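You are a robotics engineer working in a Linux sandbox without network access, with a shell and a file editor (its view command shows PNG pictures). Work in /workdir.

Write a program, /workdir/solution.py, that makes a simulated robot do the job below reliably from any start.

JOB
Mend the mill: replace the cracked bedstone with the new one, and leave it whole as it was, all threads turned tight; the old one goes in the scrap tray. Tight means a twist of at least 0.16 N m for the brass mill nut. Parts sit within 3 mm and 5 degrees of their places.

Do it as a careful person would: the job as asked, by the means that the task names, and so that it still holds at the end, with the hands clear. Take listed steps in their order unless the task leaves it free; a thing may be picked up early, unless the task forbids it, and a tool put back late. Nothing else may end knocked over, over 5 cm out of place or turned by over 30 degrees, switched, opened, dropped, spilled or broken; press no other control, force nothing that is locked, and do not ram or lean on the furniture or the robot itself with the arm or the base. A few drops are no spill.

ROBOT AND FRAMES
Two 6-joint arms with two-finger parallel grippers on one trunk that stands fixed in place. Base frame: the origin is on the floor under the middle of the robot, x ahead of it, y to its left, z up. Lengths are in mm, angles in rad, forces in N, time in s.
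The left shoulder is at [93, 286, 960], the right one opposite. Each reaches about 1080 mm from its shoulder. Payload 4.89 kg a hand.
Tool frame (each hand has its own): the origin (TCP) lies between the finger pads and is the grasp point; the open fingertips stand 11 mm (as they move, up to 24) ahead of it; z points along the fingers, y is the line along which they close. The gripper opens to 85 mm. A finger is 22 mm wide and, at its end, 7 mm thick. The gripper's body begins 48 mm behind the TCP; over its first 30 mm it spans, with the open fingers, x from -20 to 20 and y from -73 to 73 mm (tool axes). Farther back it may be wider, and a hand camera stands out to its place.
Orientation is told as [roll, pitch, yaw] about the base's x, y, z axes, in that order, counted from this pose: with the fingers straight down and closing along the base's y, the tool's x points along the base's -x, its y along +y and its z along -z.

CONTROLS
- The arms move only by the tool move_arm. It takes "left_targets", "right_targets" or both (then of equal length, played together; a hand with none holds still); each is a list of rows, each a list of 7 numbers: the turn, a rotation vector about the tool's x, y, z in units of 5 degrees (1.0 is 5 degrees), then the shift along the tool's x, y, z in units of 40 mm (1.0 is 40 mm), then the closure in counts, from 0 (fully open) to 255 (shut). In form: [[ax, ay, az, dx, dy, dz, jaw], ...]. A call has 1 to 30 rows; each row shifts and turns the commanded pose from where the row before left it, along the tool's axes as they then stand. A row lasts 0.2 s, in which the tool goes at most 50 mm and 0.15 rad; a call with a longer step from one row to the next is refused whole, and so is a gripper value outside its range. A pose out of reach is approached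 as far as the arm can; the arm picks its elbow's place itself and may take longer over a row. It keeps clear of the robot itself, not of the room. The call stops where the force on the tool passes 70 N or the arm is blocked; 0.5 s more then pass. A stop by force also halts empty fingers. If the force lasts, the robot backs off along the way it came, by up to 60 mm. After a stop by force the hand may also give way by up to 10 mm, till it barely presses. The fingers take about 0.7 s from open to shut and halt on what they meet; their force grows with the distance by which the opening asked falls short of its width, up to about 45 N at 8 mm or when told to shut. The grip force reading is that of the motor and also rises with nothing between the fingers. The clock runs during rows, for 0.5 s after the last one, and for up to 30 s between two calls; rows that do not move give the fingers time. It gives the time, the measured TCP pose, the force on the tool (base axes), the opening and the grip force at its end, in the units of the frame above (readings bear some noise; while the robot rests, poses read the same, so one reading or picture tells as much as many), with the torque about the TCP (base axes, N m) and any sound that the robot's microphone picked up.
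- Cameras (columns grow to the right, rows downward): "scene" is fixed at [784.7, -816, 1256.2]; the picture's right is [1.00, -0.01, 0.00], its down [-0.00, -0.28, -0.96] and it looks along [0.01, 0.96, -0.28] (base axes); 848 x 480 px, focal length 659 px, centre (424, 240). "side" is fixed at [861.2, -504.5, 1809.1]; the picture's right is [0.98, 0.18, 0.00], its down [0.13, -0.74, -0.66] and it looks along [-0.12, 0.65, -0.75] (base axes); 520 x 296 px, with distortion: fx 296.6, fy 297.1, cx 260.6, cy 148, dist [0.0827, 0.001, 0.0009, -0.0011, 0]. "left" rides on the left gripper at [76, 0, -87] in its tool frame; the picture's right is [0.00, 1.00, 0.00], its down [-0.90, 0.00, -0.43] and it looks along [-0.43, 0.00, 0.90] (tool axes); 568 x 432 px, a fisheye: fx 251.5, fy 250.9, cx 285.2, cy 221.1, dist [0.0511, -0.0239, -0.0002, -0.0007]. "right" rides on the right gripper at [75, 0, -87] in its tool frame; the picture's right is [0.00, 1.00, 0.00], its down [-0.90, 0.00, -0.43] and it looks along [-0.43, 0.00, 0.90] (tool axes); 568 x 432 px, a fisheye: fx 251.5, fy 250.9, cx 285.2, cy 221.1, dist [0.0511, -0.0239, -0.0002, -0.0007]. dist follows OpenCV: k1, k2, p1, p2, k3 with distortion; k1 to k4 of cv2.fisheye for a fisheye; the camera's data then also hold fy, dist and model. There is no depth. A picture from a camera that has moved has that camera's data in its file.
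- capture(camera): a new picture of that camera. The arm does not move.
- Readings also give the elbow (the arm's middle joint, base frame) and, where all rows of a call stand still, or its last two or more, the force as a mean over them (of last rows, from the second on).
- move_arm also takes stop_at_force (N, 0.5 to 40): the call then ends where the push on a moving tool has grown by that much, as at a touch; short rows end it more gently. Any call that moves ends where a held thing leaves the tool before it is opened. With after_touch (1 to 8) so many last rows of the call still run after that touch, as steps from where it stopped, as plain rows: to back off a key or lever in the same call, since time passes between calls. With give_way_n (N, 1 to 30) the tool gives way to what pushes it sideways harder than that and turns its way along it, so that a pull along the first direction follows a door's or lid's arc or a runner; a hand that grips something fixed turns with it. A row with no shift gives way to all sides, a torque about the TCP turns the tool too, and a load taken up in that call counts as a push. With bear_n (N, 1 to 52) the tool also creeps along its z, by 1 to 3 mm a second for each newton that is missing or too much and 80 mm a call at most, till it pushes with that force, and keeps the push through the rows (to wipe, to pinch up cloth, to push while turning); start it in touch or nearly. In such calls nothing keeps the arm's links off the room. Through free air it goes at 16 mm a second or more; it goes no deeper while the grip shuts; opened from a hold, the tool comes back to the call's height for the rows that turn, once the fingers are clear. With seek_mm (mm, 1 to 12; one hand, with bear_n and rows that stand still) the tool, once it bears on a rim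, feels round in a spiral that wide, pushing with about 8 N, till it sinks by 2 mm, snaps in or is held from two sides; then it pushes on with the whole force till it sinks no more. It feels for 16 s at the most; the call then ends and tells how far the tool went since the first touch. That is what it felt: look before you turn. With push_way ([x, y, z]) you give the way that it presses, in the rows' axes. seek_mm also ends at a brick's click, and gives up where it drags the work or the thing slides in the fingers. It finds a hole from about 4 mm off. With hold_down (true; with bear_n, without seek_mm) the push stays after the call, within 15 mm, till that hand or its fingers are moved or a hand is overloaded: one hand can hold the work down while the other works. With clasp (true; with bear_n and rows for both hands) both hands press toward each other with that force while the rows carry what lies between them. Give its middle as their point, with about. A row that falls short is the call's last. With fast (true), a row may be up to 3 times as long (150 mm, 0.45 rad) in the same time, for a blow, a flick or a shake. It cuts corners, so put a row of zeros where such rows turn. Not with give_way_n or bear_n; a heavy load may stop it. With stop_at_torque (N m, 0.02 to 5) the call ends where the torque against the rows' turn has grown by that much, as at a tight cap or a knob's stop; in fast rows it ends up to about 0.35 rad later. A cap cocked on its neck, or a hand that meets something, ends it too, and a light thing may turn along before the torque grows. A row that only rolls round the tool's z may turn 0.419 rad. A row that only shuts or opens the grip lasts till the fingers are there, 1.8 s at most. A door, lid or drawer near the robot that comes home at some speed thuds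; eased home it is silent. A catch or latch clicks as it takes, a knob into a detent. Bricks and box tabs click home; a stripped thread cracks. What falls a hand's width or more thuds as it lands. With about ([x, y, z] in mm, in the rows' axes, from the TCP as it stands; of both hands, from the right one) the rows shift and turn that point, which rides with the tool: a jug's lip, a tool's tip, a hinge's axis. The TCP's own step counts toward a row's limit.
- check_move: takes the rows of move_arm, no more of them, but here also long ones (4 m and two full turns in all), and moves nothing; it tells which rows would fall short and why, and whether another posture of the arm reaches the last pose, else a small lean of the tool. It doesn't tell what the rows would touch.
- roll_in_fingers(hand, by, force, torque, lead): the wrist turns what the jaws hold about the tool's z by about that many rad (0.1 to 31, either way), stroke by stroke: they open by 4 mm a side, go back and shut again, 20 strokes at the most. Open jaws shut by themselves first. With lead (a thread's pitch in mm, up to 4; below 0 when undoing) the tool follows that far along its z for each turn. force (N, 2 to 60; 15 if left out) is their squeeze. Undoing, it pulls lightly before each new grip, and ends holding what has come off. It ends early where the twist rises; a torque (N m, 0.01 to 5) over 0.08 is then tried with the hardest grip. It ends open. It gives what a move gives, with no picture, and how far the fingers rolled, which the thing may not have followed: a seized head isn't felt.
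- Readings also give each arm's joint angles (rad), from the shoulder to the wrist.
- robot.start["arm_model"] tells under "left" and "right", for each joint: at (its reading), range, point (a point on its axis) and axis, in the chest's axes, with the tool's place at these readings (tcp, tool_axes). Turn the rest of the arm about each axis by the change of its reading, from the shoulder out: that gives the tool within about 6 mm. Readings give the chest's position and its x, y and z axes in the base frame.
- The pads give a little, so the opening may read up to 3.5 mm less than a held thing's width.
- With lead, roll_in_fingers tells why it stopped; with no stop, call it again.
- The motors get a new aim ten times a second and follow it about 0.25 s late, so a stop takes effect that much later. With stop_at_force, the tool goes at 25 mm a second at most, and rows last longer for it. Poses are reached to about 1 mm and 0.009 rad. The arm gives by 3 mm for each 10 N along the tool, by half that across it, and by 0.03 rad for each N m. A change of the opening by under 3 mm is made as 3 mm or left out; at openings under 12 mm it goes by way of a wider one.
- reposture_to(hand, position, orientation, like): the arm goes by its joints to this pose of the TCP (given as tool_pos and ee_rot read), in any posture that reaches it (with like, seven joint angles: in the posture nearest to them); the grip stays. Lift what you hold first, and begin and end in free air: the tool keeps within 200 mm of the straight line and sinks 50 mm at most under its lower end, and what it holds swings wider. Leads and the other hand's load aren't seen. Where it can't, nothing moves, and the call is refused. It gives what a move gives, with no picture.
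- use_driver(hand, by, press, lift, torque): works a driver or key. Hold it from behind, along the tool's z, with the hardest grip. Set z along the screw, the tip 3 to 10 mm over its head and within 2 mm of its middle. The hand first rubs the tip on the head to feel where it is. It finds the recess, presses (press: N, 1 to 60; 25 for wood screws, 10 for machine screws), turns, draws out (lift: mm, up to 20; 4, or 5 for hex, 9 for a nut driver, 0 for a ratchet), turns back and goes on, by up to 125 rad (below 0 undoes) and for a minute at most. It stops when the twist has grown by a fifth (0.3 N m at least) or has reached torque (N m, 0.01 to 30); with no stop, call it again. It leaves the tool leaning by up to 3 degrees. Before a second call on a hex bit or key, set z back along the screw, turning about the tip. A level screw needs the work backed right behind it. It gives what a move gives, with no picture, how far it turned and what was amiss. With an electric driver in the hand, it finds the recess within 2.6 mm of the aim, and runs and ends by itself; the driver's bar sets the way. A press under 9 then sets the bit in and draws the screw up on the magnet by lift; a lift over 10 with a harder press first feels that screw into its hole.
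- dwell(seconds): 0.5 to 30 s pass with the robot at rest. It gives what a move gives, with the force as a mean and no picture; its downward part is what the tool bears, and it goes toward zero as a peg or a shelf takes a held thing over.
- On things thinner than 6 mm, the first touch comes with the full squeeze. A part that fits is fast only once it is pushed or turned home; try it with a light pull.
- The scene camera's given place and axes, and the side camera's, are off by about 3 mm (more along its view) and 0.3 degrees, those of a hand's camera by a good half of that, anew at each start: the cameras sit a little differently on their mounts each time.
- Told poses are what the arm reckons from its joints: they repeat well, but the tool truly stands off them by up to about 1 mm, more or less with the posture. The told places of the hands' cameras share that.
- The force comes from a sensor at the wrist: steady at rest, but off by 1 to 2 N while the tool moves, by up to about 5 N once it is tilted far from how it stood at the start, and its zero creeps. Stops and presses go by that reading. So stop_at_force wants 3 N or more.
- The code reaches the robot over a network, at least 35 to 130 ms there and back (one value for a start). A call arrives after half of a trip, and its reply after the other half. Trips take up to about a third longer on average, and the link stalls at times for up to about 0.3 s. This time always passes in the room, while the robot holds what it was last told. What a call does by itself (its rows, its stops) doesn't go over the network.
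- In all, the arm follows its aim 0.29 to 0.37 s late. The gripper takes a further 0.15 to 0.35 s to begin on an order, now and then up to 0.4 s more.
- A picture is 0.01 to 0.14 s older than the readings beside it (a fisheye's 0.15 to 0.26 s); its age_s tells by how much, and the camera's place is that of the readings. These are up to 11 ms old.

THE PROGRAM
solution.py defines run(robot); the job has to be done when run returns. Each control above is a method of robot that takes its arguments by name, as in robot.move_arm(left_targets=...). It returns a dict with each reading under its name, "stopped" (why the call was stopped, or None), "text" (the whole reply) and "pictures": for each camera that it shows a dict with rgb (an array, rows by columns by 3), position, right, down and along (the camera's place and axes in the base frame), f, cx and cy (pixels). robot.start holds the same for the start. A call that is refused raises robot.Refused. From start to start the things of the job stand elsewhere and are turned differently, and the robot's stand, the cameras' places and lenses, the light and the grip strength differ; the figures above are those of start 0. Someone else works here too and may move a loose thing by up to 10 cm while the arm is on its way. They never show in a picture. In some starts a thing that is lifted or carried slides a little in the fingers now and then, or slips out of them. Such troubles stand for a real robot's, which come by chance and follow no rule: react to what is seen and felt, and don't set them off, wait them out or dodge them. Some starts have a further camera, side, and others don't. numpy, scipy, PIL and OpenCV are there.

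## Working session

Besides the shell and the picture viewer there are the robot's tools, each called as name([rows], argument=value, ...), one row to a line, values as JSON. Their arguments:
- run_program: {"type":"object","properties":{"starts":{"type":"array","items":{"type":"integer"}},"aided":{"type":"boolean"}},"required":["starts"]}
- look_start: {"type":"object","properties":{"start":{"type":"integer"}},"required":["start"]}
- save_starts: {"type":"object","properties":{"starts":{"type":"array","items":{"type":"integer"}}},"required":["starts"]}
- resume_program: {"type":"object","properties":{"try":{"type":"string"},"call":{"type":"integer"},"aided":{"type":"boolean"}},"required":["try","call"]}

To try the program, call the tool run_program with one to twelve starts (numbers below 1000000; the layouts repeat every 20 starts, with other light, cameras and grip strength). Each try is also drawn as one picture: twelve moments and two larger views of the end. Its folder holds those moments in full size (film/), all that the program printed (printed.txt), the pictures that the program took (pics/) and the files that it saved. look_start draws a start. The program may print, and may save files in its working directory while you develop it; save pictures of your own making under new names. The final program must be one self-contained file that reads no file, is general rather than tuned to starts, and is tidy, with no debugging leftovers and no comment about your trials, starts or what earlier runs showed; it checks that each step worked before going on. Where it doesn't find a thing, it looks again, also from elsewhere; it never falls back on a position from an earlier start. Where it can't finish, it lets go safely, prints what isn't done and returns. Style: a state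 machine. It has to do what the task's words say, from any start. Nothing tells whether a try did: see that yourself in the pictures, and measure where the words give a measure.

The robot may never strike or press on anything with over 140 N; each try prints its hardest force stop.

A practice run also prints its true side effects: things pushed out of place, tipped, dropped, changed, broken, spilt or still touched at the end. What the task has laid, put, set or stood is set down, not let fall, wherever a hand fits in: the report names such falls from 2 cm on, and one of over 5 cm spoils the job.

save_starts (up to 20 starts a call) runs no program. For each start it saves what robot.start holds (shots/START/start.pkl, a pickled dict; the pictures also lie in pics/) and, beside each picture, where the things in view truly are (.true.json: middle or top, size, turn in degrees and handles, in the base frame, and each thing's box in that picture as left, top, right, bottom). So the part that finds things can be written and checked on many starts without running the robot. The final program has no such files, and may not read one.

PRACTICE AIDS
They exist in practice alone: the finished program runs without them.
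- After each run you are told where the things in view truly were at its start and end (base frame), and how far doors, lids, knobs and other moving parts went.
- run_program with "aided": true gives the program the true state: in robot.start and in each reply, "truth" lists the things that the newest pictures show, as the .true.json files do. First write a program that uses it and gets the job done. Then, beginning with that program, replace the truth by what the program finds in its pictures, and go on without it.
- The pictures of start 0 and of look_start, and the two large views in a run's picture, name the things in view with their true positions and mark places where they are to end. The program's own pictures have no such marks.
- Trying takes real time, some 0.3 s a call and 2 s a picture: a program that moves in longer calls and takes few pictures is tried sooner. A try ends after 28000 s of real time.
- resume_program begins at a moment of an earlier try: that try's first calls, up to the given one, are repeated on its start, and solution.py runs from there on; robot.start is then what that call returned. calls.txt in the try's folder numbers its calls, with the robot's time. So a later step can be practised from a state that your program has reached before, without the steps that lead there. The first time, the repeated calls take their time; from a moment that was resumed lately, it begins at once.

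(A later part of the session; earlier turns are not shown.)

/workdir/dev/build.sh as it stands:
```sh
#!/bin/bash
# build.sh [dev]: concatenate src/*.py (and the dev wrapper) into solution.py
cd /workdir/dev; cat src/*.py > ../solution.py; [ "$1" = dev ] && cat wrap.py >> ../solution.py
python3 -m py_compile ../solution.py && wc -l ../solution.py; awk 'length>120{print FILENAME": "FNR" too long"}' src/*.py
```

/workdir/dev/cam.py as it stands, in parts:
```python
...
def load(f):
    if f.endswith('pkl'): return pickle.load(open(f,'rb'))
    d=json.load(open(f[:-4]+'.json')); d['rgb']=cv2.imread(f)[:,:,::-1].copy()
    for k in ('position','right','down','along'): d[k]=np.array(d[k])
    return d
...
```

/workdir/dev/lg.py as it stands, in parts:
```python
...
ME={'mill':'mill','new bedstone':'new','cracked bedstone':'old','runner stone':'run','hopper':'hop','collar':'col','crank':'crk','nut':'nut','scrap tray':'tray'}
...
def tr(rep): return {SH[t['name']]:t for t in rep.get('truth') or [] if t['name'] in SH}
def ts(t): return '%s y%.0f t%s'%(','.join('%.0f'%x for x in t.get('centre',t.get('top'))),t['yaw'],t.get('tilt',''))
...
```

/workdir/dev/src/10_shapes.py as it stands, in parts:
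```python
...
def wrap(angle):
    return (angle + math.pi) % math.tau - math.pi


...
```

run_program(starts=[41,42,43,44,45,46,47,48,49,50,51,52], aided=true)

```text
start 41: the program ran to its end; ended at 626 s after 289 calls; force stops 0; side effects: none; picture: runs/006_start41/film.png
truly, at the start (base frame, mm): green mill middle [744.0, 233.0, 884.0], turned -25.0 degrees; bedstone middle [873.0, 173.0, 811.0], turned 57.0 degrees; red runner stone middle [744.0, 233.0, 873.0], turned -25.0 degrees; copper hopper middle [744.0, 233.0, 901.0], turned -25.0 degrees; steel collar middle [744.0, 233.0, 925.0], turned -25.0 degrees; green crank middle [773.0, 220.0, 953.0], turned -25.0 degrees; brass mill nut middle [744.0, 233.0, 963.0], turned -25.0 degrees; cracked bedstone middle [744.0, 233.0, 851.0], turned -25.0 degrees; scrap top [909.0, 53.0, 804.0], turned 45.0 degrees; beech paint case middle [332.0, 629.0, 817.0], turned -45.0 degrees; finished olive panel middle [693.0, 601.0, 809.0], turned -47.0 degrees
truly, at the end (base frame, mm): green mill middle [744.0, 233.0, 884.0], turned -25.0 degrees; bedstone middle [745.0, 233.0, 851.0], turned 124.0 degrees; red runner stone middle [744.0, 233.0, 873.0], turned -23.0 degrees; copper hopper middle [744.0, 233.0, 901.0], turned -20.0 degrees; steel collar middle [745.0, 233.0, 925.0], turned -23.0 degrees; green crank middle [865.0, 257.0, 839.0], turned 63.0 degrees; brass mill nut middle [771.0, 93.0, 808.0], turned -149.0 degrees; cracked bedstone middle [908.0, 50.0, 815.0], turned -12.0 degrees; scrap top [909.0, 53.0, 804.0], turned 45.0 degrees; sanding block middle [931.0, 308.0, 815.0], turned 45.0 degrees; sponge middle [983.0, 247.0, 816.0]; agate burnisher middle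 [762.0, 395.0, 806.0], turned 135.0 degrees; varnish brush middle [792.0, 406.0, 806.0], turned 135.0 degrees; teaspoon middle [1025.0, 198.0, 807.0], turned 45.0 degrees; bole brush middle [810.0, 428.0, 805.0], turned 135.0 degrees; scrap tray middle [909.0, 53.0, 811.0], turned 45.0 degrees
truly, parts that move: water mister trigger turns from 0 (shut) to 20 (open) degrees: -0 at the start, -0 to -0 on the way, -0 at the end; cloth drawer slides from 0 (shut) to 340 (open) mm: 0 at the start, 0 to 0 on the way, 0 at the end; card drawer slides from 0 (shut) to 340 (open) mm: 0 at the start, 0 to 0 on the way, 0 at the end; gilding drawer slides from 0 (shut) to 340 (open) mm: 0 at the start, 0 to 0 on the way, 0 at the end
lay_down: the crank doesn't come down where it should
lay_down: the crank doesn't come down where it should
lay_down: the crank doesn't come down where it should
lay_down: the crank doesn't come down where it should
lay_down: the crank doesn't come down where it should
lay_down: the crank doesn't come down where it should
lay_down: the crank doesn't come down where it should
lay_down: the crank doesn't come down where it should
lay_down: the crank doesn't come down where it should
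lay_down: the crank doesn't come down where it should
lay_down: the crank doesn't come down where it should
approach: there is no room to hold the crank
Not done.

start 42: the program ran to its end; ended at 719 s after 336 calls; force stops 0; side effects: none; picture: runs/006_start42/film.png
truly, at the start (base frame, mm): green mill middle [687.0, 221.0, 884.0], turned -42.0 degrees; bedstone middle [773.0, 107.0, 811.0], turned -10.0 degrees; red runner stone middle [687.0, 221.0, 873.0], turned -42.0 degrees; copper hopper middle [687.0, 221.0, 901.0], turned -42.0 degrees; steel collar middle [687.0, 221.0, 925.0], turned -42.0 degrees; green crank middle [710.0, 201.0, 953.0], turned -42.0 degrees; brass mill nut middle [687.0, 221.0, 963.0], turned -42.0 degrees; cracked bedstone middle [687.0, 221.0, 851.0], turned -42.0 degrees; scrap top [944.0, 18.0, 804.0], turned 45.0 degrees; beech paint case middle [367.0, 594.0, 817.0], turned -45.0 degrees; gilded panel middle [629.0, 665.0, 809.0], turned -44.0 degrees; finished olive panel middle [728.0, 566.0, 809.0], turned -47.0 degrees
truly, at the end (base frame, mm): green mill middle [687.0, 222.0, 884.0], turned -42.0 degrees; bedstone middle [687.0, 222.0, 851.0], turned -67.0 degrees; red runner stone middle [686.0, 221.0, 873.0], turned -41.0 degrees; copper hopper middle [686.0, 222.0, 901.0], turned -47.0 degrees; steel collar middle [687.0, 222.0, 925.0], turned -43.0 degrees; green crank middle [710.0, 201.0, 953.0], turned -42.0 degrees; brass mill nut middle [687.0, 222.0, 963.0], turned -164.0 degrees; cracked bedstone middle [945.0, 18.0, 815.0], turned -75.0 degrees; scrap top [944.0, 18.0, 804.0], turned 45.0 degrees; beech paint case middle [367.0, 594.0, 817.0], turned -45.0 degrees
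truly, parts that move: card drawer slides from 0 (shut) to 340 (open) mm: 0 at the start, 0 to 0 on the way, 0 at the end; water mister trigger turns from 0 (shut) to 20 (open) degrees: -0 at the start, -0 to -0 on the way, -0 at the end; gilding drawer slides from 0 (shut) to 340 (open) mm: 0 at the start, 0 to 0 on the way, 0 at the end; cloth drawer slides from 0 (shut) to 340 (open) mm: 0 at the start, 0 to 0 on the way, 0 at the end
lift: the nut sticks
lift: the new bedstone slipped from the fingers
crank 0.0
nut -0.20555123063445535
The mill is mended and the cracked bedstone lies in the scrap tray.

start 43: the program ran to its end; ended at 669 s after 322 calls; force stops 0; side effects: none; picture: runs/006_start43/film.png
truly, at the start (base frame, mm): green mill middle [559.0, -308.0, 884.0], turned -80.0 degrees; bedstone middle [558.0, -518.0, 811.0], turned 60.0 degrees; red runner stone middle [559.0, -308.0, 873.0], turned -80.0 degrees; copper hopper middle [559.0, -308.0, 901.0], turned -80.0 degrees; steel collar middle [559.0, -308.0, 925.0], turned -80.0 degrees; green crank middle [564.0, -339.0, 953.0], turned -79.0 degrees; brass mill nut middle [559.0, -308.0, 963.0], turned -79.0 degrees; cracked bedstone middle [559.0, -308.0, 851.0], turned -80.0 degrees; scrap top [580.0, -655.0, 804.0], turned 0.0 degrees; beech paint case middle [580.0, 160.0, 817.0], turned -90.0 degrees
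truly, at the end (base frame, mm): green mill middle [559.0, -308.0, 884.0], turned -80.0 degrees; bedstone middle [559.0, -309.0, 851.0], turned 83.0 degrees; red runner stone middle [558.0, -309.0, 873.0], turned -79.0 degrees; copper hopper middle [558.0, -309.0, 901.0], turned -79.0 degrees; steel collar middle [558.0, -309.0, 925.0], turned -78.0 degrees; green crank middle [564.0, -339.0, 953.0], turned -80.0 degrees; brass mill nut middle [559.0, -308.0, 963.0], turned 169.0 degrees; cracked bedstone middle [579.0, -661.0, 815.0], turned -132.0 degrees; scrap top [580.0, -655.0, 804.0], turned 0.0 degrees
truly, parts that move: card drawer slides from 0 (shut) to 340 (open) mm: 0 at the start, 0 to 0 on the way, 0 at the end; gilding drawer slides from 0 (shut) to 340 (open) mm: 0 at the start, 0 to 0 on the way, 0 at the end; water mister trigger turns from 0 (shut) to 20 (open) degrees: -0 at the start, -0 to -0 on the way, -0 at the end; cloth drawer slides from 0 (shut) to 340 (open) mm: 0 at the start, 0 to 0 on the way, 0 at the end
crank 0.0
nut -0.1482718839389463
The mill is mended and the cracked bedstone lies in the scrap tray.

start 44: the program ran to its end; ended at 809 s after 503 calls; force stops 0; side effects: none; picture: runs/006_start44/film.png
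truly, at the start (base frame, mm): green mill middle [732.0, 234.0, 884.0], turned -120.0 degrees; bedstone middle [927.0, 211.0, 811.0], turned 15.0 degrees; red runner stone middle [732.0, 234.0, 873.0], turned -120.0 degrees; copper hopper middle [732.0, 234.0, 901.0], turned -120.0 degrees; steel collar middle [732.0, 234.0, 925.0], turned -120.0 degrees; green crank middle [716.0, 207.0, 953.0], turned -120.0 degrees; brass mill nut middle [732.0, 234.0, 963.0], turned -120.0 degrees; cracked bedstone middle [732.0, 234.0, 851.0], turned -120.0 degrees; scrap top [952.0, 24.0, 804.0], turned 139.0 degrees; beech paint case middle [438.0, 594.0, 817.0], turned -45.0 degrees
truly, at the end (base frame, mm): green mill middle [732.0, 234.0, 884.0], turned -120.0 degrees; bedstone middle [628.0, 334.0, 811.0], turned -8.0 degrees; red runner stone middle [732.0, 234.0, 873.0], turned -120.0 degrees; copper hopper middle [856.0, 250.0, 817.0], turned -135.0 degrees; steel collar middle [771.0, 370.0, 807.0], turned -108.0 degrees; green crank middle [805.0, 110.0, 822.0], turned 150.0 degrees; brass mill nut middle [843.0, 166.0, 808.0], turned 143.0 degrees; cracked bedstone middle [732.0, 234.0, 851.0], turned -120.0 degrees; scrap top [952.0, 24.0, 804.0], turned 139.0 degrees; agate burnisher middle [868.0, 359.0, 806.0], turned 135.0 degrees; varnish brush middle [898.0, 371.0, 806.0], turned 135.0 degrees; bole brush middle [916.0, 392.0, 805.0], turned 135.0 degrees; flat gesso brush middle [951.0, 428.0, 808.0], turned 135.0 degrees; sanding block middle [1032.0, 269.0, 815.0], turned 45.0 degrees; finished olive panel middle [799.0, 566.0, 809.0], turned -47.0 degrees; gesso lid middle [965.0, 555.0, 858.0], turned -45.0 degrees
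truly, parts that move: card drawer slides from 0 (shut) to 340 (open) mm: 0 at the start, 0 to 0 on the way, 0 at the end; water mister trigger turns from 0 (shut) to 20 (open) degrees: -0 at the start, -0 to -0 on the way, -0 at the end; gilding drawer slides from 0 (shut) to 340 (open) mm: 0 at the start, 0 to 0 on the way, 0 at the end; cloth drawer slides from 0 (shut) to 340 (open) mm: 0 at the start, 0 to 0 on the way, 0 at the end
grip: the new bedstone isn't between the fingers
approach: the mill is never where it was last seen
approach: the mill is never where it was last seen
approach: the mill is never where it was last seen
approach: the mill is never where it was last seen
approach: the mill is never where it was last seen
approach: the mill is never where it was last seen
approach: the mill is never where it was last seen
approach: the mill is never where it was last seen
approach: the mill is never where it was last seen
approach: the mill is never where it was last seen
approach: the mill is never where it was last seen
Not done.

start 45: the program ran to its end; ended at 700 s after 338 calls; force stops 0; side effects: none; picture: runs/006_start45/film.png
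truly, at the start (base frame, mm): green mill middle [745.0, 305.0, 884.0], turned -23.0 degrees; bedstone middle [858.0, 180.0, 811.0], turned -47.0 degrees; red runner stone middle [745.0, 305.0, 873.0], turned -23.0 degrees; copper hopper middle [745.0, 305.0, 901.0], turned -23.0 degrees; steel collar middle [745.0, 304.0, 925.0], turned -23.0 degrees; green crank middle [774.0, 292.0, 953.0], turned -23.0 degrees; brass mill nut middle [745.0, 305.0, 963.0], turned -23.0 degrees; cracked bedstone middle [745.0, 305.0, 851.0], turned -23.0 degrees; scrap top [950.0, 62.0, 804.0], turned -5.0 degrees; finished olive panel middle [764.0, 601.0, 809.0], turned -47.0 degrees; agate burnisher middle [833.0, 395.0, 806.0], turned 135.0 degrees; beech paint case middle [403.0, 629.0, 817.0], turned -45.0 degrees; gilded panel middle [665.0, 700.0, 809.0], turned -44.0 degrees; varnish brush middle [862.0, 406.0, 806.0], turned 135.0 degrees
truly, at the end (base frame, mm): green mill middle [745.0, 305.0, 884.0], turned -23.0 degrees; bedstone middle [745.0, 305.0, 851.0], turned -43.0 degrees; red runner stone middle [745.0, 306.0, 873.0], turned -17.0 degrees; copper hopper middle [745.0, 305.0, 901.0], turned -23.0 degrees; steel collar middle [744.0, 305.0, 925.0], turned -16.0 degrees; green crank middle [774.0, 293.0, 953.0], turned -23.0 degrees; brass mill nut middle [745.0, 305.0, 963.0], turned -155.0 degrees; cracked bedstone middle [947.0, 62.0, 815.0], turned -32.0 degrees; scrap top [950.0, 62.0, 804.0], turned -5.0 degrees; beech paint case middle [403.0, 629.0, 817.0], turned -45.0 degrees
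truly, parts that move: card drawer slides from 0 (shut) to 340 (open) mm: 0 at the start, 0 to 0 on the way, 0 at the end; gilding drawer slides from 0 (shut) to 340 (open) mm: 0 at the start, 0 to 0 on the way, 0 at the end; cloth drawer slides from 0 (shut) to 340 (open) mm: 0 at the start, 0 to 0 on the way, 0 at the end; water mister trigger turns from 0 (shut) to 20 (open) degrees: -0 at the start, -0 to -0 on the way, -0 at the end
lift: the nut sticks
grip: the nut isn't between the fingers
crank 0.0
nut -0.2024910268057738
The mill is mended and the cracked bedstone lies in the scrap tray.

start 46: the program ran to its end; ended at 696 s after 326 calls; force stops 0; side effects: none; picture: runs/006_start46/film.png
truly, at the start (base frame, mm): green mill middle [779.0, 186.0, 884.0], turned -75.0 degrees; bedstone middle [908.0, 36.0, 811.0], turned 109.0 degrees; red runner stone middle [779.0, 186.0, 873.0], turned -75.0 degrees; copper hopper middle [779.0, 186.0, 901.0], turned -75.0 degrees; steel collar middle [779.0, 186.0, 925.0], turned -75.0 degrees; green crank middle [787.0, 156.0, 953.0], turned -75.0 degrees; brass mill nut middle [779.0, 186.0, 963.0], turned -75.0 degrees; cracked bedstone middle [779.0, 186.0, 851.0], turned -75.0 degrees; scrap top [1015.0, -53.0, 804.0], turned 45.0 degrees
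truly, at the end (base frame, mm): green mill middle [779.0, 186.0, 884.0], turned -75.0 degrees; bedstone middle [778.0, 186.0, 851.0], turned 82.0 degrees; red runner stone middle [779.0, 186.0, 873.0], turned -80.0 degrees; copper hopper middle [779.0, 186.0, 901.0], turned -81.0 degrees; steel collar middle [779.0, 186.0, 925.0], turned -80.0 degrees; green crank middle [787.0, 156.0, 953.0], turned -76.0 degrees; brass mill nut middle [779.0, 186.0, 963.0], turned 165.0 degrees; cracked bedstone middle [1014.0, -56.0, 815.0], turned -106.0 degrees; scrap top [1015.0, -53.0, 804.0], turned 45.0 degrees; beech paint case middle [438.0, 523.0, 817.0], turned -45.0 degrees
truly, parts that move: card drawer slides from 0 (shut) to 340 (open) mm: 0 at the start, 0 to 0 on the way, 0 at the end; gilding drawer slides from 0 (shut) to 340 (open) mm: 0 at the start, 0 to 0 on the way, 0 at the end; water mister trigger turns from 0 (shut) to 20 (open) degrees: -0 at the start, -0 to -0 on the way, -0 at the end; cloth drawer slides from 0 (shut) to 340 (open) mm: 0 at the start, 0 to 0 on the way, 0 at the end
crank 0.01745329251994221
nut -0.1237410279878759
The mill is mended and the cracked bedstone lies in the scrap tray.

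start 47: the program ran to its end; ended at 684 s after 330 calls; force stops 0; side effects: none; picture: runs/006_start47/film.png
truly, at the start (base frame, mm): green mill middle [752.0, 278.0, 884.0], turned -6.0 degrees; bedstone middle [913.0, 128.0, 811.0], turned 58.0 degrees; red runner stone middle [752.0, 278.0, 873.0], turned -6.0 degrees; copper hopper middle [752.0, 278.0, 901.0], turned -6.0 degrees; steel collar middle [752.0, 278.0, 925.0], turned -6.0 degrees; green crank middle [784.0, 275.0, 953.0], turned -6.0 degrees; brass mill nut middle [752.0, 278.0, 963.0], turned -6.0 degrees; cracked bedstone middle [752.0, 278.0, 851.0], turned -6.0 degrees; scrap top [1015.0, 18.0, 804.0], turned 45.0 degrees
truly, at the end (base frame, mm): green mill middle [752.0, 278.0, 884.0], turned -6.0 degrees; bedstone middle [752.0, 278.0, 851.0], turned 33.0 degrees; red runner stone middle [753.0, 277.0, 873.0], turned -6.0 degrees; copper hopper middle [752.0, 277.0, 901.0], turned -6.0 degrees; steel collar middle [752.0, 278.0, 925.0], turned -8.0 degrees; green crank middle [783.0, 275.0, 953.0], turned -7.0 degrees; brass mill nut middle [752.0, 278.0, 963.0], turned -108.0 degrees; cracked bedstone middle [1014.0, 15.0, 815.0], turned -15.0 degrees; scrap top [1015.0, 18.0, 804.0], turned 45.0 degrees; beech paint case middle [438.0, 594.0, 817.0], turned -45.0 degrees
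truly, parts that move: card drawer slides from 0 (shut) to 340 (open) mm: 0 at the start, 0 to 0 on the way, 0 at the end; gilding drawer slides from 0 (shut) to 340 (open) mm: 0 at the start, 0 to 0 on the way, 0 at the end; water mister trigger turns from 0 (shut) to 20 (open) degrees: -0 at the start, -0 to -0 on the way, -0 at the end; cloth drawer slides from 0 (shut) to 340 (open) mm: 0 at the start, 0 to 0 on the way, 0 at the end
lift: the nut sticks
screw: the left hand was stopped: stopped in row 1 (left hand): the held thing left the tool; the commanded pose is now the measured one
crank 0.0
nut -0.044522900624087924
The mill is mended and the cracked bedstone lies in the scrap tray.

start 48: the program ran to its end; ended at 387 s after 171 calls; force stops 0; side effects: pm hopper is still touched; picture: runs/006_start48/film.png
truly, at the start (base frame, mm): green mill middle [739.0, 193.0, 884.0], turned -89.0 degrees; bedstone middle [810.0, 33.0, 811.0], turned -123.0 degrees; red runner stone middle [739.0, 193.0, 873.0], turned -89.0 degrees; copper hopper middle [739.0, 193.0, 901.0], turned -89.0 degrees; steel collar middle [739.0, 193.0, 925.0], turned -89.0 degrees; green crank middle [740.0, 162.0, 953.0], turned -89.0 degrees; brass mill nut middle [739.0, 193.0, 963.0], turned -89.0 degrees; cracked bedstone middle [739.0, 193.0, 851.0], turned -89.0 degrees; scrap top [979.0, -18.0, 804.0], turned 45.0 degrees; finished olive panel middle [764.0, 530.0, 809.0], turned -47.0 degrees; beech paint case middle [403.0, 559.0, 817.0], turned -45.0 degrees; gilded panel middle [665.0, 629.0, 809.0], turned -44.0 degrees; agate burnisher middle [833.0, 324.0, 806.0], turned 135.0 degrees; varnish brush middle [862.0, 335.0, 806.0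], turned 135.0 degrees; bole brush middle [880.0, 357.0, 805.0], turned 135.0 degrees
truly, at the end (base frame, mm): green mill middle [739.0, 193.0, 884.0], turned -89.0 degrees; bedstone middle [810.0, 33.0, 811.0], turned -123.0 degrees; red runner stone middle [739.0, 193.0, 873.0], turned -89.0 degrees; copper hopper middle [637.0, 450.0, 837.0], turned -59.0 degrees; steel collar middle [612.0, 221.0, 807.0], turned -87.0 degrees; green crank middle [612.0, 465.0, 812.0], turned -68.0 degrees; brass mill nut middle [887.0, 162.0, 808.0], turned 173.0 degrees; cracked bedstone middle [739.0, 193.0, 851.0], turned -89.0 degrees; scrap top [979.0, -18.0, 804.0], turned 45.0 degrees; finished olive panel middle [764.0, 530.0, 809.0], turned -47.0 degrees; gilded panel middle [665.0, 629.0, 809.0], turned -44.0 degrees; gilding drawer middle [539.0, 549.0, 670.0], slid to 0.0 (shut 0.0, open 340.0); agate burnisher middle [833.0, 324.0, 806.0], turned 135.0 degrees; varnish brush middle [862.0, 335.0, 806.0], turned 135.0 degrees; bole brush middle [880.0, 357.0, 805.0], turned 135.0 degrees; beech paint case middle [403.0, 559.0, 817.0], turned -45.0 degrees
truly, parts that move: card drawer slides from 0 (shut) to 340 (open) mm: 0 at the start, 0 to 0 on the way, 0 at the end; water mister trigger turns from 0 (shut) to 20 (open) degrees: -0 at the start, -0 to -0 on the way, -0 at the end; gilding drawer slides from 0 (shut) to 340 (open) mm: 0 at the start, 0 to 0 on the way, 0 at the end
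lay_down: the left hand was stopped: stopped in row 17 (left hand): the held thing left the tool; the commanded pose is now the measured one
lay_down: the hopper doesn't come down where it should
lay_down: the hopper doesn't come down where it should
lay_down: the hopper doesn't come down where it should
lay_down: the hopper doesn't come down where it should
lay_down: the hopper doesn't come down where it should
lay_down: the hopper doesn't come down where it should
lay_down: the hopper doesn't come down where it should
lay_down: the hopper doesn't come down where it should
lay_down: the hopper doesn't come down where it should
lay_down: the hopper doesn't come down where it should
lay_down: the hopper doesn't come down where it should
Not done.

start 49: the program ran to its end; ended at 687 s after 332 calls; force stops 0; side effects: none; picture: runs/006_start49/film.png
truly, at the start (base frame, mm): green mill middle [777.0, 333.0, 884.0], turned -102.0 degrees; bedstone middle [888.0, 178.0, 811.0], turned -1.0 degrees; red runner stone middle [777.0, 333.0, 873.0], turned -102.0 degrees; copper hopper middle [777.0, 333.0, 901.0], turned -102.0 degrees; steel collar middle [777.0, 333.0, 925.0], turned -102.0 degrees; green crank middle [770.0, 302.0, 953.0], turned -102.0 degrees; brass mill nut middle [777.0, 333.0, 963.0], turned -102.0 degrees; cracked bedstone middle [777.0, 333.0, 851.0], turned -102.0 degrees; scrap top [1050.0, 53.0, 804.0], turned 45.0 degrees; beech paint case middle [474.0, 629.0, 817.0], turned -45.0 degrees
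truly, at the end (base frame, mm): green mill middle [776.0, 333.0, 884.0], turned -102.0 degrees; bedstone middle [777.0, 332.0, 851.0], turned -7.0 degrees; red runner stone middle [777.0, 333.0, 873.0], turned -75.0 degrees; copper hopper middle [777.0, 333.0, 901.0], turned -98.0 degrees; steel collar middle [777.0, 333.0, 925.0], turned -101.0 degrees; green crank middle [770.0, 302.0, 953.0], turned -102.0 degrees; brass mill nut middle [776.0, 333.0, 963.0], turned 149.0 degrees; cracked bedstone middle [1049.0, 51.0, 815.0], turned -124.0 degrees; scrap top [1050.0, 53.0, 804.0], turned 45.0 degrees; beech paint case middle [474.0, 629.0, 817.0], turned -45.0 degrees
truly, parts that move: card drawer slides from 0 (shut) to 340 (open) mm: 0 at the start, 0 to 0 on the way, 0 at the end; gilding drawer slides from 0 (shut) to 340 (open) mm: 0 at the start, 0 to 0 on the way, 0 at the end; water mister trigger turns from 0 (shut) to 20 (open) degrees: -0 at the start, -0 to -0 on the way, -0 at the end; cloth drawer slides from 0 (shut) to 340 (open) mm: 0 at the start, 0 to 0 on the way, 0 at the end
grip: the runner stone isn't between the fingers
crank -0.017453292519943098
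nut 0.08842619387428385
The mill is mended and the cracked bedstone lies in the scrap tray.

start 50: the program ran to its end; ended at 713 s after 339 calls; force stops 0; side effects: none; picture: runs/006_start50/film.png
truly, at the start (base frame, mm): green mill middle [735.0, 363.0, 884.0], turned -59.0 degrees; bedstone middle [761.0, 207.0, 811.0], turned 140.0 degrees; red runner stone middle [735.0, 363.0, 873.0], turned -59.0 degrees; copper hopper middle [735.0, 363.0, 901.0], turned -59.0 degrees; steel collar middle [735.0, 363.0, 925.0], turned -59.0 degrees; green crank middle [751.0, 336.0, 953.0], turned -59.0 degrees; brass mill nut middle [735.0, 363.0, 963.0], turned -59.0 degrees; cracked bedstone middle [735.0, 363.0, 851.0], turned -59.0 degrees; scrap top [947.0, 146.0, 804.0], turned 166.0 degrees
truly, at the end (base frame, mm): green mill middle [734.0, 363.0, 884.0], turned -59.0 degrees; bedstone middle [735.0, 363.0, 851.0], turned 143.0 degrees; red runner stone middle [734.0, 364.0, 873.0], turned -63.0 degrees; copper hopper middle [734.0, 363.0, 901.0], turned -60.0 degrees; steel collar middle [734.0, 363.0, 925.0], turned -60.0 degrees; green crank middle [750.0, 336.0, 953.0], turned -60.0 degrees; brass mill nut middle [734.0, 363.0, 963.0], turned -178.0 degrees; cracked bedstone middle [942.0, 150.0, 815.0], turned -37.0 degrees; scrap top [947.0, 146.0, 804.0], turned 166.0 degrees
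truly, parts that move: card drawer slides from 0 (shut) to 340 (open) mm: 0 at the start, 0 to 0 on the way, 0 at the end; water mister trigger turns from 0 (shut) to 20 (open) degrees: -0 at the start, -0 to -0 on the way, -0 at the end; gilding drawer slides from 0 (shut) to 340 (open) mm: 0 at the start, 0 to 0 on the way, 0 at the end; cloth drawer slides from 0 (shut) to 340 (open) mm: 0 at the start, 0 to 0 on the way, 0 at the end
lay_down: the crank slipped from the fingers
lift: the runner stone slipped from the fingers
crank 0.0
nut 0.5020090841036335
The mill is mended and the cracked bedstone lies in the scrap tray.

start 51: the program ran to its end; ended at 775 s after 362 calls; force stops 0; side effects: none; picture: runs/006_start51/film.png
truly, at the start (base frame, mm): green mill middle [811.0, 133.0, 884.0], turned -18.0 degrees; bedstone middle [945.0, 0.0, 811.0], turned -57.0 degrees; red runner stone middle [811.0, 133.0, 873.0], turned -18.0 degrees; copper hopper middle [811.0, 133.0, 901.0], turned -18.0 degrees; steel collar middle [811.0, 133.0, 925.0], turned -18.0 degrees; green crank middle [842.0, 124.0, 953.0], turned -18.0 degrees; brass mill nut middle [811.0, 133.0, 963.0], turned -18.0 degrees; cracked bedstone middle [811.0, 133.0, 851.0], turned -18.0 degrees; scrap top [1050.0, -88.0, 804.0], turned 45.0 degrees; beech paint case middle [474.0, 488.0, 817.0], turned -45.0 degrees
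truly, at the end (base frame, mm): green mill middle [813.0, 132.0, 884.0], turned -18.0 degrees; bedstone middle [812.0, 132.0, 851.0], turned -62.0 degrees; red runner stone middle [813.0, 133.0, 873.0], turned -18.0 degrees; copper hopper middle [812.0, 133.0, 901.0], turned -26.0 degrees; steel collar middle [813.0, 132.0, 925.0], turned -19.0 degrees; green crank middle [843.0, 123.0, 953.0], turned -18.0 degrees; brass mill nut middle [813.0, 132.0, 963.0], turned -142.0 degrees; cracked bedstone middle [1051.0, -93.0, 815.0], turned -40.0 degrees; scrap top [1050.0, -88.0, 804.0], turned 45.0 degrees; beech paint case middle [474.0, 488.0, 817.0], turned -45.0 degrees
truly, parts that move: card drawer slides from 0 (shut) to 340 (open) mm: 0 at the start, 0 to 0 on the way, 0 at the end; gilding drawer slides from 0 (shut) to 340 (open) mm: 0 at the start, 0 to 0 on the way, 0 at the end; water mister trigger turns from 0 (shut) to 20 (open) degrees: -0 at the start, -0 to -0 on the way, -0 at the end; cloth drawer slides from 0 (shut) to 340 (open) mm: 0 at the start, 0 to 0 on the way, 0 at the end
thread_on: the nut doesn't go down the spindle
lay_down: the left hand was stopped: stopped in row 9 (left hand): the held thing left the tool; the commanded pose is now the measured one
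crank 0.0
nut 0.20406675961430665
The mill is mended and the cracked bedstone lies in the scrap tray.

start 52: the program ran to its end; ended at 691 s after 316 calls; force stops 0; side effects: none; picture: runs/006_start52/film.png
truly, at the start (base frame, mm): green mill middle [622.0, -259.0, 884.0], turned -102.0 degrees; bedstone middle [613.0, -585.0, 811.0], turned -145.0 degrees; red runner stone middle [622.0, -259.0, 873.0], turned -102.0 degrees; copper hopper middle [622.0, -259.0, 901.0], turned -102.0 degrees; steel collar middle [622.0, -259.0, 925.0], turned -102.0 degrees; green crank middle [615.0, -290.0, 953.0], turned -102.0 degrees; brass mill nut middle [622.0, -259.0, 963.0], turned -102.0 degrees; cracked bedstone middle [622.0, -259.0, 851.0], turned -102.0 degrees; scrap top [630.0, -705.0, 804.0], turned 0.0 degrees
truly, at the end (base frame, mm): green mill middle [621.0, -259.0, 884.0], turned -102.0 degrees; bedstone middle [621.0, -259.0, 851.0], turned -103.0 degrees; red runner stone middle [622.0, -258.0, 873.0], turned -132.0 degrees; copper hopper middle [621.0, -259.0, 901.0], turned -103.0 degrees; steel collar middle [622.0, -259.0, 925.0], turned -103.0 degrees; green crank middle [615.0, -290.0, 953.0], turned -103.0 degrees; brass mill nut middle [621.0, -259.0, 963.0], turned 142.0 degrees; cracked bedstone middle [630.0, -711.0, 815.0], turned -155.0 degrees; scrap top [630.0, -705.0, 804.0], turned 0.0 degrees
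truly, parts that move: card drawer slides from 0 (shut) to 340 (open) mm: 0 at the start, 0 to 0 on the way, 0 at the end; gilding drawer slides from 0 (shut) to 340 (open) mm: 0 at the start, 0 to 0 on the way, 0 at the end; water mister trigger turns from 0 (shut) to 20 (open) degrees: -0 at the start, -0 to -0 on the way, -0 at the end; cloth drawer slides from 0 (shut) to 340 (open) mm: 0 at the start, 0 to 0 on the way, 0 at the end
lay_down: the right hand was stopped: stopped in row 9 (right hand): the held thing left the tool; the commanded pose is now the measured one
crank -0.017453292519943098
nut -0.04833364291550879
The mill is mended and the cracked bedstone lies in the scrap tray.
```

```bash
cd /workdir/dev
cat > sm.py <<'E'
# sm.py PREFIX...: what happened in each try
import sys,pickle,glob,numpy as np,math
from lg import *
from scipy.spatial.transform import Rotation as Rot
def cen(t): return np.array(t.get('centre',t.get('top')),float)
for f in [g for p in sys.argv[1:] for g in sorted(glob.glob('/workdir/runs/%s*/log.pkl'%p))]:
    L=pickle.load(open(f,'rb')); n=0; last={}; first={}; out=[]; ref=None; st=part=hand=None; seeks=[]; rep=None; held=False; done=set()
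    for e in L:
        if e['kind']!='call':
            st=e['name']; part=ME[e['errand'][1]] if e['errand'] else None; hand=e['hand']
            if e['kind']=='trouble': out.append('!%d %s [%s]'%(n,e['text'][:46],ts(last[part]) if part in last else ''))
            if e['kind']=='state' and st=='lift': ref=None; held=True
            if e['kind']=='state' and st in('choose','screw','approach'): held=False
            continue
        n+=1; r=e['reply']; T=tr(r)
        if 'seek_mm' in e['args']: seeks.append(part)
        if r.get('stopped') and 'left the tool' in r['stopped']: out.append('SLIP %d %s %s z%.0f'%(n,st,part,r[hand+'_tool_pos'][2])); held=False
        for k,t in T.items():
            first.setdefault(k,t)
            if k in last and k!=part and (np.linalg.norm(cen(t)-cen(last[k]))>3.5) and k not in done or (k==part and st=='approach' and k in last and np.linalg.norm(cen(t)-cen(last[k]))>3.5):
                out.append('MOVED %d (%s %s) %s %s -> %s'%(n,st,part,k,ts(last[k]),ts(t)))
            last[k]=t
        if e['name']=='move_arm' and hand and part in T:
            if hand+'_tool_pos' in r:
                p=np.array(r[hand+'_tool_pos']); az=r[hand+'_ee_rot'][2]; R=Rot.from_euler('z',az).as_matrix()
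                rel=np.r_[(cen(T[part])-p)@R,T[part]['tilt'],(T[part]['yaw']-math.degrees(az)+180)%360-180]
                if held and r[hand+'_grip_force']>10:
                    if ref is None: ref=prev if prev is not None else rel
                    d=rel-ref; d[4]=(d[4]+180)%360-180
                    if np.linalg.norm(d[:3])>2.2 or abs(d[3])>2.5: out.append('slide %d %s %s z%.0f d=%s'%(n,st,part,p[2],','.join('%.0f'%x for x in d))); ref=rel
                prev=rel
        elif e['name']=='move_arm': prev=None
    m=cen(last['mill']) if 'mill' in last else None
    print(f.split('/')[-2],'calls',n,'seeks',','.join(seeks),'crank %+.0f'%((last['crk']['yaw']-first['crk']['yaw']+180)%360-180) if 'crk' in last else '')
    for o in out[:14]: print('    ',o)
E
python3 sm.py 005
```

```text
005_start40 calls 353 seeks hop,crk,nut crank -37
     slide 95 lay_down crk z827 d=-1,0,3,-4,1
     SLIP 248 lift nut z885
     !248 the nut slipped from the fingers [625,272,808 y92 t180]
     MOVED 325 (screw nut) crk 777,190,953 y-32 t3 -> 774,187,954 y-40 t1
     !341 the nut doesn't get tight [750,206,963 y60 t177]
```

```bash
cd /workdir/dev; python3 sm.py 006 | cut -c1-130 | awk '!(/doesn.t come down|never where/ && c[$3$4]++>0)'
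```

```text
006_start41 calls 289 seeks new crank +88
     slide 107 lay_down crk z857 d=-5,0,8,4,1
     !107 the crank doesn't come down where it should [886,270,856 y50 t8]
     slide 112 lay_down crk z853 d=-0,-0,1,3,0
     slide 122 lay_down crk z851 d=-2,1,2,4,0
     slide 132 lay_down crk z849 d=-1,0,2,4,1
     slide 137 lay_down crk z848 d=-2,1,2,4,1
     slide 142 lay_down crk z847 d=-2,0,0,3,0
006_start42 calls 336 seeks new crank +0
     !38 the nut sticks [687,222,964 y-104 t0]
     slide 105 lay_down crk z828 d=-0,0,2,-4,0
     SLIP 173 lift new z894
     !173 the new bedstone slipped from the fingers [775,105,811 y-10 t0]
006_start43 calls 322 seeks new,run,hop,col crank -1
     slide 97 lay_down crk z828 d=-1,1,3,-4,0
006_start44 calls 503 seeks  crank -90
     MOVED 27 (approach new) new 927,211,811 y15 t0 -> 877,236,811 y12 t0
     !29 the new bedstone isn't between the fingers [877,236,811 y12 t0]
     slide 123 lay_down crk z827 d=1,-0,2,-4,1
     !183 the mill is never where it was last seen [732,234,873 y-120 t0]
006_start45 calls 338 seeks new,run,col crank +0
     !39 the nut sticks [745,305,964 y-67 t0]
     slide 107 lay_down crk z827 d=-0,-0,2,-4,0
     MOVED 254 (approach nut) nut 653,418,808 y-121 t0 -> 745,426,808 y-116 t0
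     !256 the nut isn't between the fingers [745,426,808 y-116 t0]
006_start46 calls 326 seeks new,run,col,crk,nut crank -1
     slide 78 lay_down nut z897 d=2,-1,0,0,-0
     slide 94 lay_down crk z828 d=-2,-1,3,-4,0
     slide 238 thread_on crk z1001 d=2,1,-1,2,-0
006_start47 calls 330 seeks new,new,run,run,hop,col,crk crank -1
     !58 the nut sticks [752,278,967 y174 t0]
     slide 105 lay_down crk z827 d=-0,-1,2,-4,0
     SLIP 318 screw nut z995
     !318 the left hand was stopped: stopped in row 1 (l [752,278,963 y-108 t0]
006_start48 calls 171 seeks  crank +21
     slide 77 lay_down nut z898 d=-1,2,0,0,-1
     SLIP 91 lay_down crk z977
     !91 the left hand was stopped: stopped in row 17 ( [606,457,833 y-56 t84]
     slide 121 lay_down hop z862 d=-0,-0,0,6,6
     !121 the hopper doesn't come down where it should [635,449,837 y-58 t6]
     slide 142 recover hop z1012 d=3,1,0,3,0
006_start49 calls 332 seeks new,run,hop,col crank +0
     slide 95 lay_down crk z827 d=1,-1,3,-4,-1
     MOVED 177 (approach run) run 647,396,811 y-95 t0 -> 698,398,811 y-92 t0
     !179 the runner stone isn't between the fingers [698,398,811 y-92 t0]
006_start50 calls 339 seeks new,new,col,crk,crk crank -1
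     slide 78 lay_down nut z898 d=0,0,-3,0,-1
     SLIP 94 lay_down crk z873
     !94 the crank slipped from the fingers [869,284,822 y-1 t0]
     SLIP 185 lift run z886
     !185 the runner stone slipped from the fingers [606,436,811 y-53 t0]
006_start51 calls 362 seeks new,run,run,hop,col,crk,nut,nut,nut,nut,nut,nut crank +0
     slide 93 lay_down crk z837 d=0,-0,-1,3,0
     slide 94 lay_down crk z828 d=-2,-0,4,-7,1
     slide 257 thread_on nut z1010 d=1,1,-4,0,-0
     !270 the nut doesn't go down the spindle [813,132,970 y-146 t0]
     SLIP 272 lay_down nut z898
     !272 the left hand was stopped: stopped in row 9 (l [675,132,810 y-154 t6]
006_start52 calls 316 seeks new,run,run,hop,col,crk crank -1
     slide 94 lay_down crk z827 d=1,0,2,-3,-1
     SLIP 133 lay_down run z895
     !133 the right hand was stopped: stopped in row 9 ( [557,-399,811 y-148 t0]
     slide 180 thread_on run z1008 d=-1,-0,-4,7,1
     slide 185 thread_on run z903 d=-0,0,0,-3,-0
     slide 187 thread_on run z889 d=-0,-0,2,-4,-1
```

```bash
cd /workdir/dev
cat > acc.py <<'E'
# acc.py PREFIX: belief errors (tool x,y) at grips, and part-vs-spindle offset at the hover
import sys,pickle,glob,numpy as np,math
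from lg import *
def cen(t):
    c=np.array(t.get('centre',t.get('top')),float)
    if 'crank' in t['name']: y=math.radians(t['yaw']); c[:2]-=31*np.array([math.cos(y),math.sin(y)])
    return c
for f in [g for p in sys.argv[1:] for g in sorted(glob.glob('/workdir/runs/%s*/log.pkl'%p))]:
    L=pickle.load(open(f,'rb')); last={}; o=[]; st=None; az=0; got=False; m0=''
    for e in L:
        if e['kind']=='state':
            st=e['name']; part=ME[e['errand'][1]] if e['errand'] else None; hand=e['hand']; got=False
            if e['things'] and not m0: m0='mill %s mount %s'%(np.round(e['things']['mill'][0]-cen(last['mill'])+[0,0,84],1),np.round(e['mounts'][hand][:3],1))
            if e['things']: me=e['things']['mill'][0]
        if e['kind']!='call': continue
        r=e['reply']
        if st=='thread_on' and 'stop_at_force' in e['args'] and not got:
            got=True; T={**last,**tr(r)}; az=r[hand+'_ee_rot'][2]; R=np.array([[math.cos(az),-math.sin(az)],[math.sin(az),math.cos(az)]])
            o.append('%s %+.0f%+.0f'%(part,*((cen(T[part])-cen(T['mill']))[:2]@R)))
        last.update(tr(r))
    print(f.split('/')[-2][-2:],m0,'|',' '.join(o))
E
python3 acc.py 005 006; python3 lg.py 44 'approach run' 165 183 mill | grep -v capture | cut -c1-60 | head -12; sed -n '178,183p' ../runs/006_start44/calls.txt | cut -c1-100; ls ../runs/006_start44/pics | grep png | sed -n '1,24p' | tr '\n' ' '
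```

```text
40 mill [ 1.4  0.  -0.5] mount [ 1.1  0.8 -2.9] | new +1+0 run +1+0 hop +2+0 col +0+0 crk +0-1 nut +3+0
41 mill [-0.5  0.4  0.1] mount [ 1.1  1.5 -3.6] | new +1+0 run +1+1 hop -1-0 col +1+0
42 mill [-0.3  0.8  0.1] mount [ 0.4 -1.6  1.5] | new +0-1 run +0+0 hop -1-1 col +0+0 crk -1-1 nut -1-1
43 mill [ 0.  -1.3  0.1] mount [ 1.5 -0.6  0.3] | new -1-2 run +0-1 hop +1-2 col +1-2 crk +1-0 nut -1-1
44 mill [-1.   0.2 -0.3] mount [ 1.9  3.  -1.8] | 
45 mill [-0. -0. -0.] mount [-0.5  0.1  0.2] | new -1+1 run +0+0 hop +0+0 col +1-0 crk +1-0 nut +0+0
46 mill [ 0.7  0.6 -0.2] mount [-0.2  0.8  0.8] | new +0+0 run +0-1 hop +1+0 col +2-1 crk -1+1 nut +2+0
47 mill [-0.8 -1.1  0. ] mount [-1.2  1.6 -2.4] | new +1-1 run +2-1 hop +1-1 col +0-1 crk +1-2 nut +1-1
48 mill [-0.3 -0.5  0.5] mount [-0.8 -0.8  0.7] | 
49 mill [-1.2 -0.8 -0.4] mount [-1.8 -0.1  0.3] | new +1-1 run +1-1 hop -1-1 col +1-1 crk +1+1 nut +0+0
50 mill [-0.   1.3 -0.3] mount [0.1 0.2 2.5] | new -1+0 run +0+1 hop +0+0 col +1-0 crk -2+1 nut +0+1
51 mill [ 1.2  0.2 -0. ] mount [-0.1  1.5  1.1] | new -4+0 run -2+2 hop +1+1 col -2+1 crk -2+0 nut -1+2 nut -0+1
52 mill [-1.5 -0.3 -0.8] mount [ 0.3 -1.2  1.7] | new -1+0 run -1-1 hop -1+0 col +1-0 crk +1+2 nut +0+0
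166 11 725.2,234.8,1022.5 a-0.09 F -0,1,0 T-0.15 o72.8/0  ru
167 2 725.2,234.9,1022.1 a-0.08 F -0,2,1 T-0.20 o72.8/0  run
169 11 764.0,284.5,1099.2 a0.98 F 0,1,-0 T0.00 o72.8/0  run:
170 2 764.5,284.1,1100.2 a0.98 F 1,1,0 T-0.01 o72.8/0  run:7
172 11 724.7,234.3,1022.6 a-0.08 F -1,2,1 T-0.21 o72.8/0  ru
173 2 725.1,235.2,1022.3 a-0.08 F -0,2,1 T-0.17 o72.8/0  run
175 11 764.5,284.2,1100.2 a0.97 F 0,0,-1 T-0.04 o72.8/0  run
176 2 764.4,283.9,1099.1 a0.97 F 1,-0,0 T-0.05 o72.8/0  run:
178 11 724.8,235.0,1023.0 a-0.08 F -0,2,0 T-0.20 o72.8/0  ru
179 2 724.8,235.1,1022.9 a-0.08 F -0,2,0 T-0.20 o72.8/0  run
181 11 763.9,283.2,1100.2 a0.98 F 0,1,-0 T-0.03 o72.8/0  run
182 2 764.9,284.6,1099.1 a0.98 F 0,0,0 T-0.03 o72.8/0  run:7
178 335.7 s move_arm
179 336.9 s move_arm
180 336.9 s capture
181 339.9 s move_arm
182 341.1 s move_arm
183 341.2 s capture
000_left.png 000_right.png 000_scene.png 000_side.png 006_left.png 010_left.png 013_left.png 017_left.png 021_left.png 031_left.png 043_left.png 047_left.png 065_left.png 142_left.png 158_left.png 173_left.png 189_left.png 193_left.png 196_left.png 199_left.png 202_left.png 206_left.png 209_left.png 212_left.png 
```

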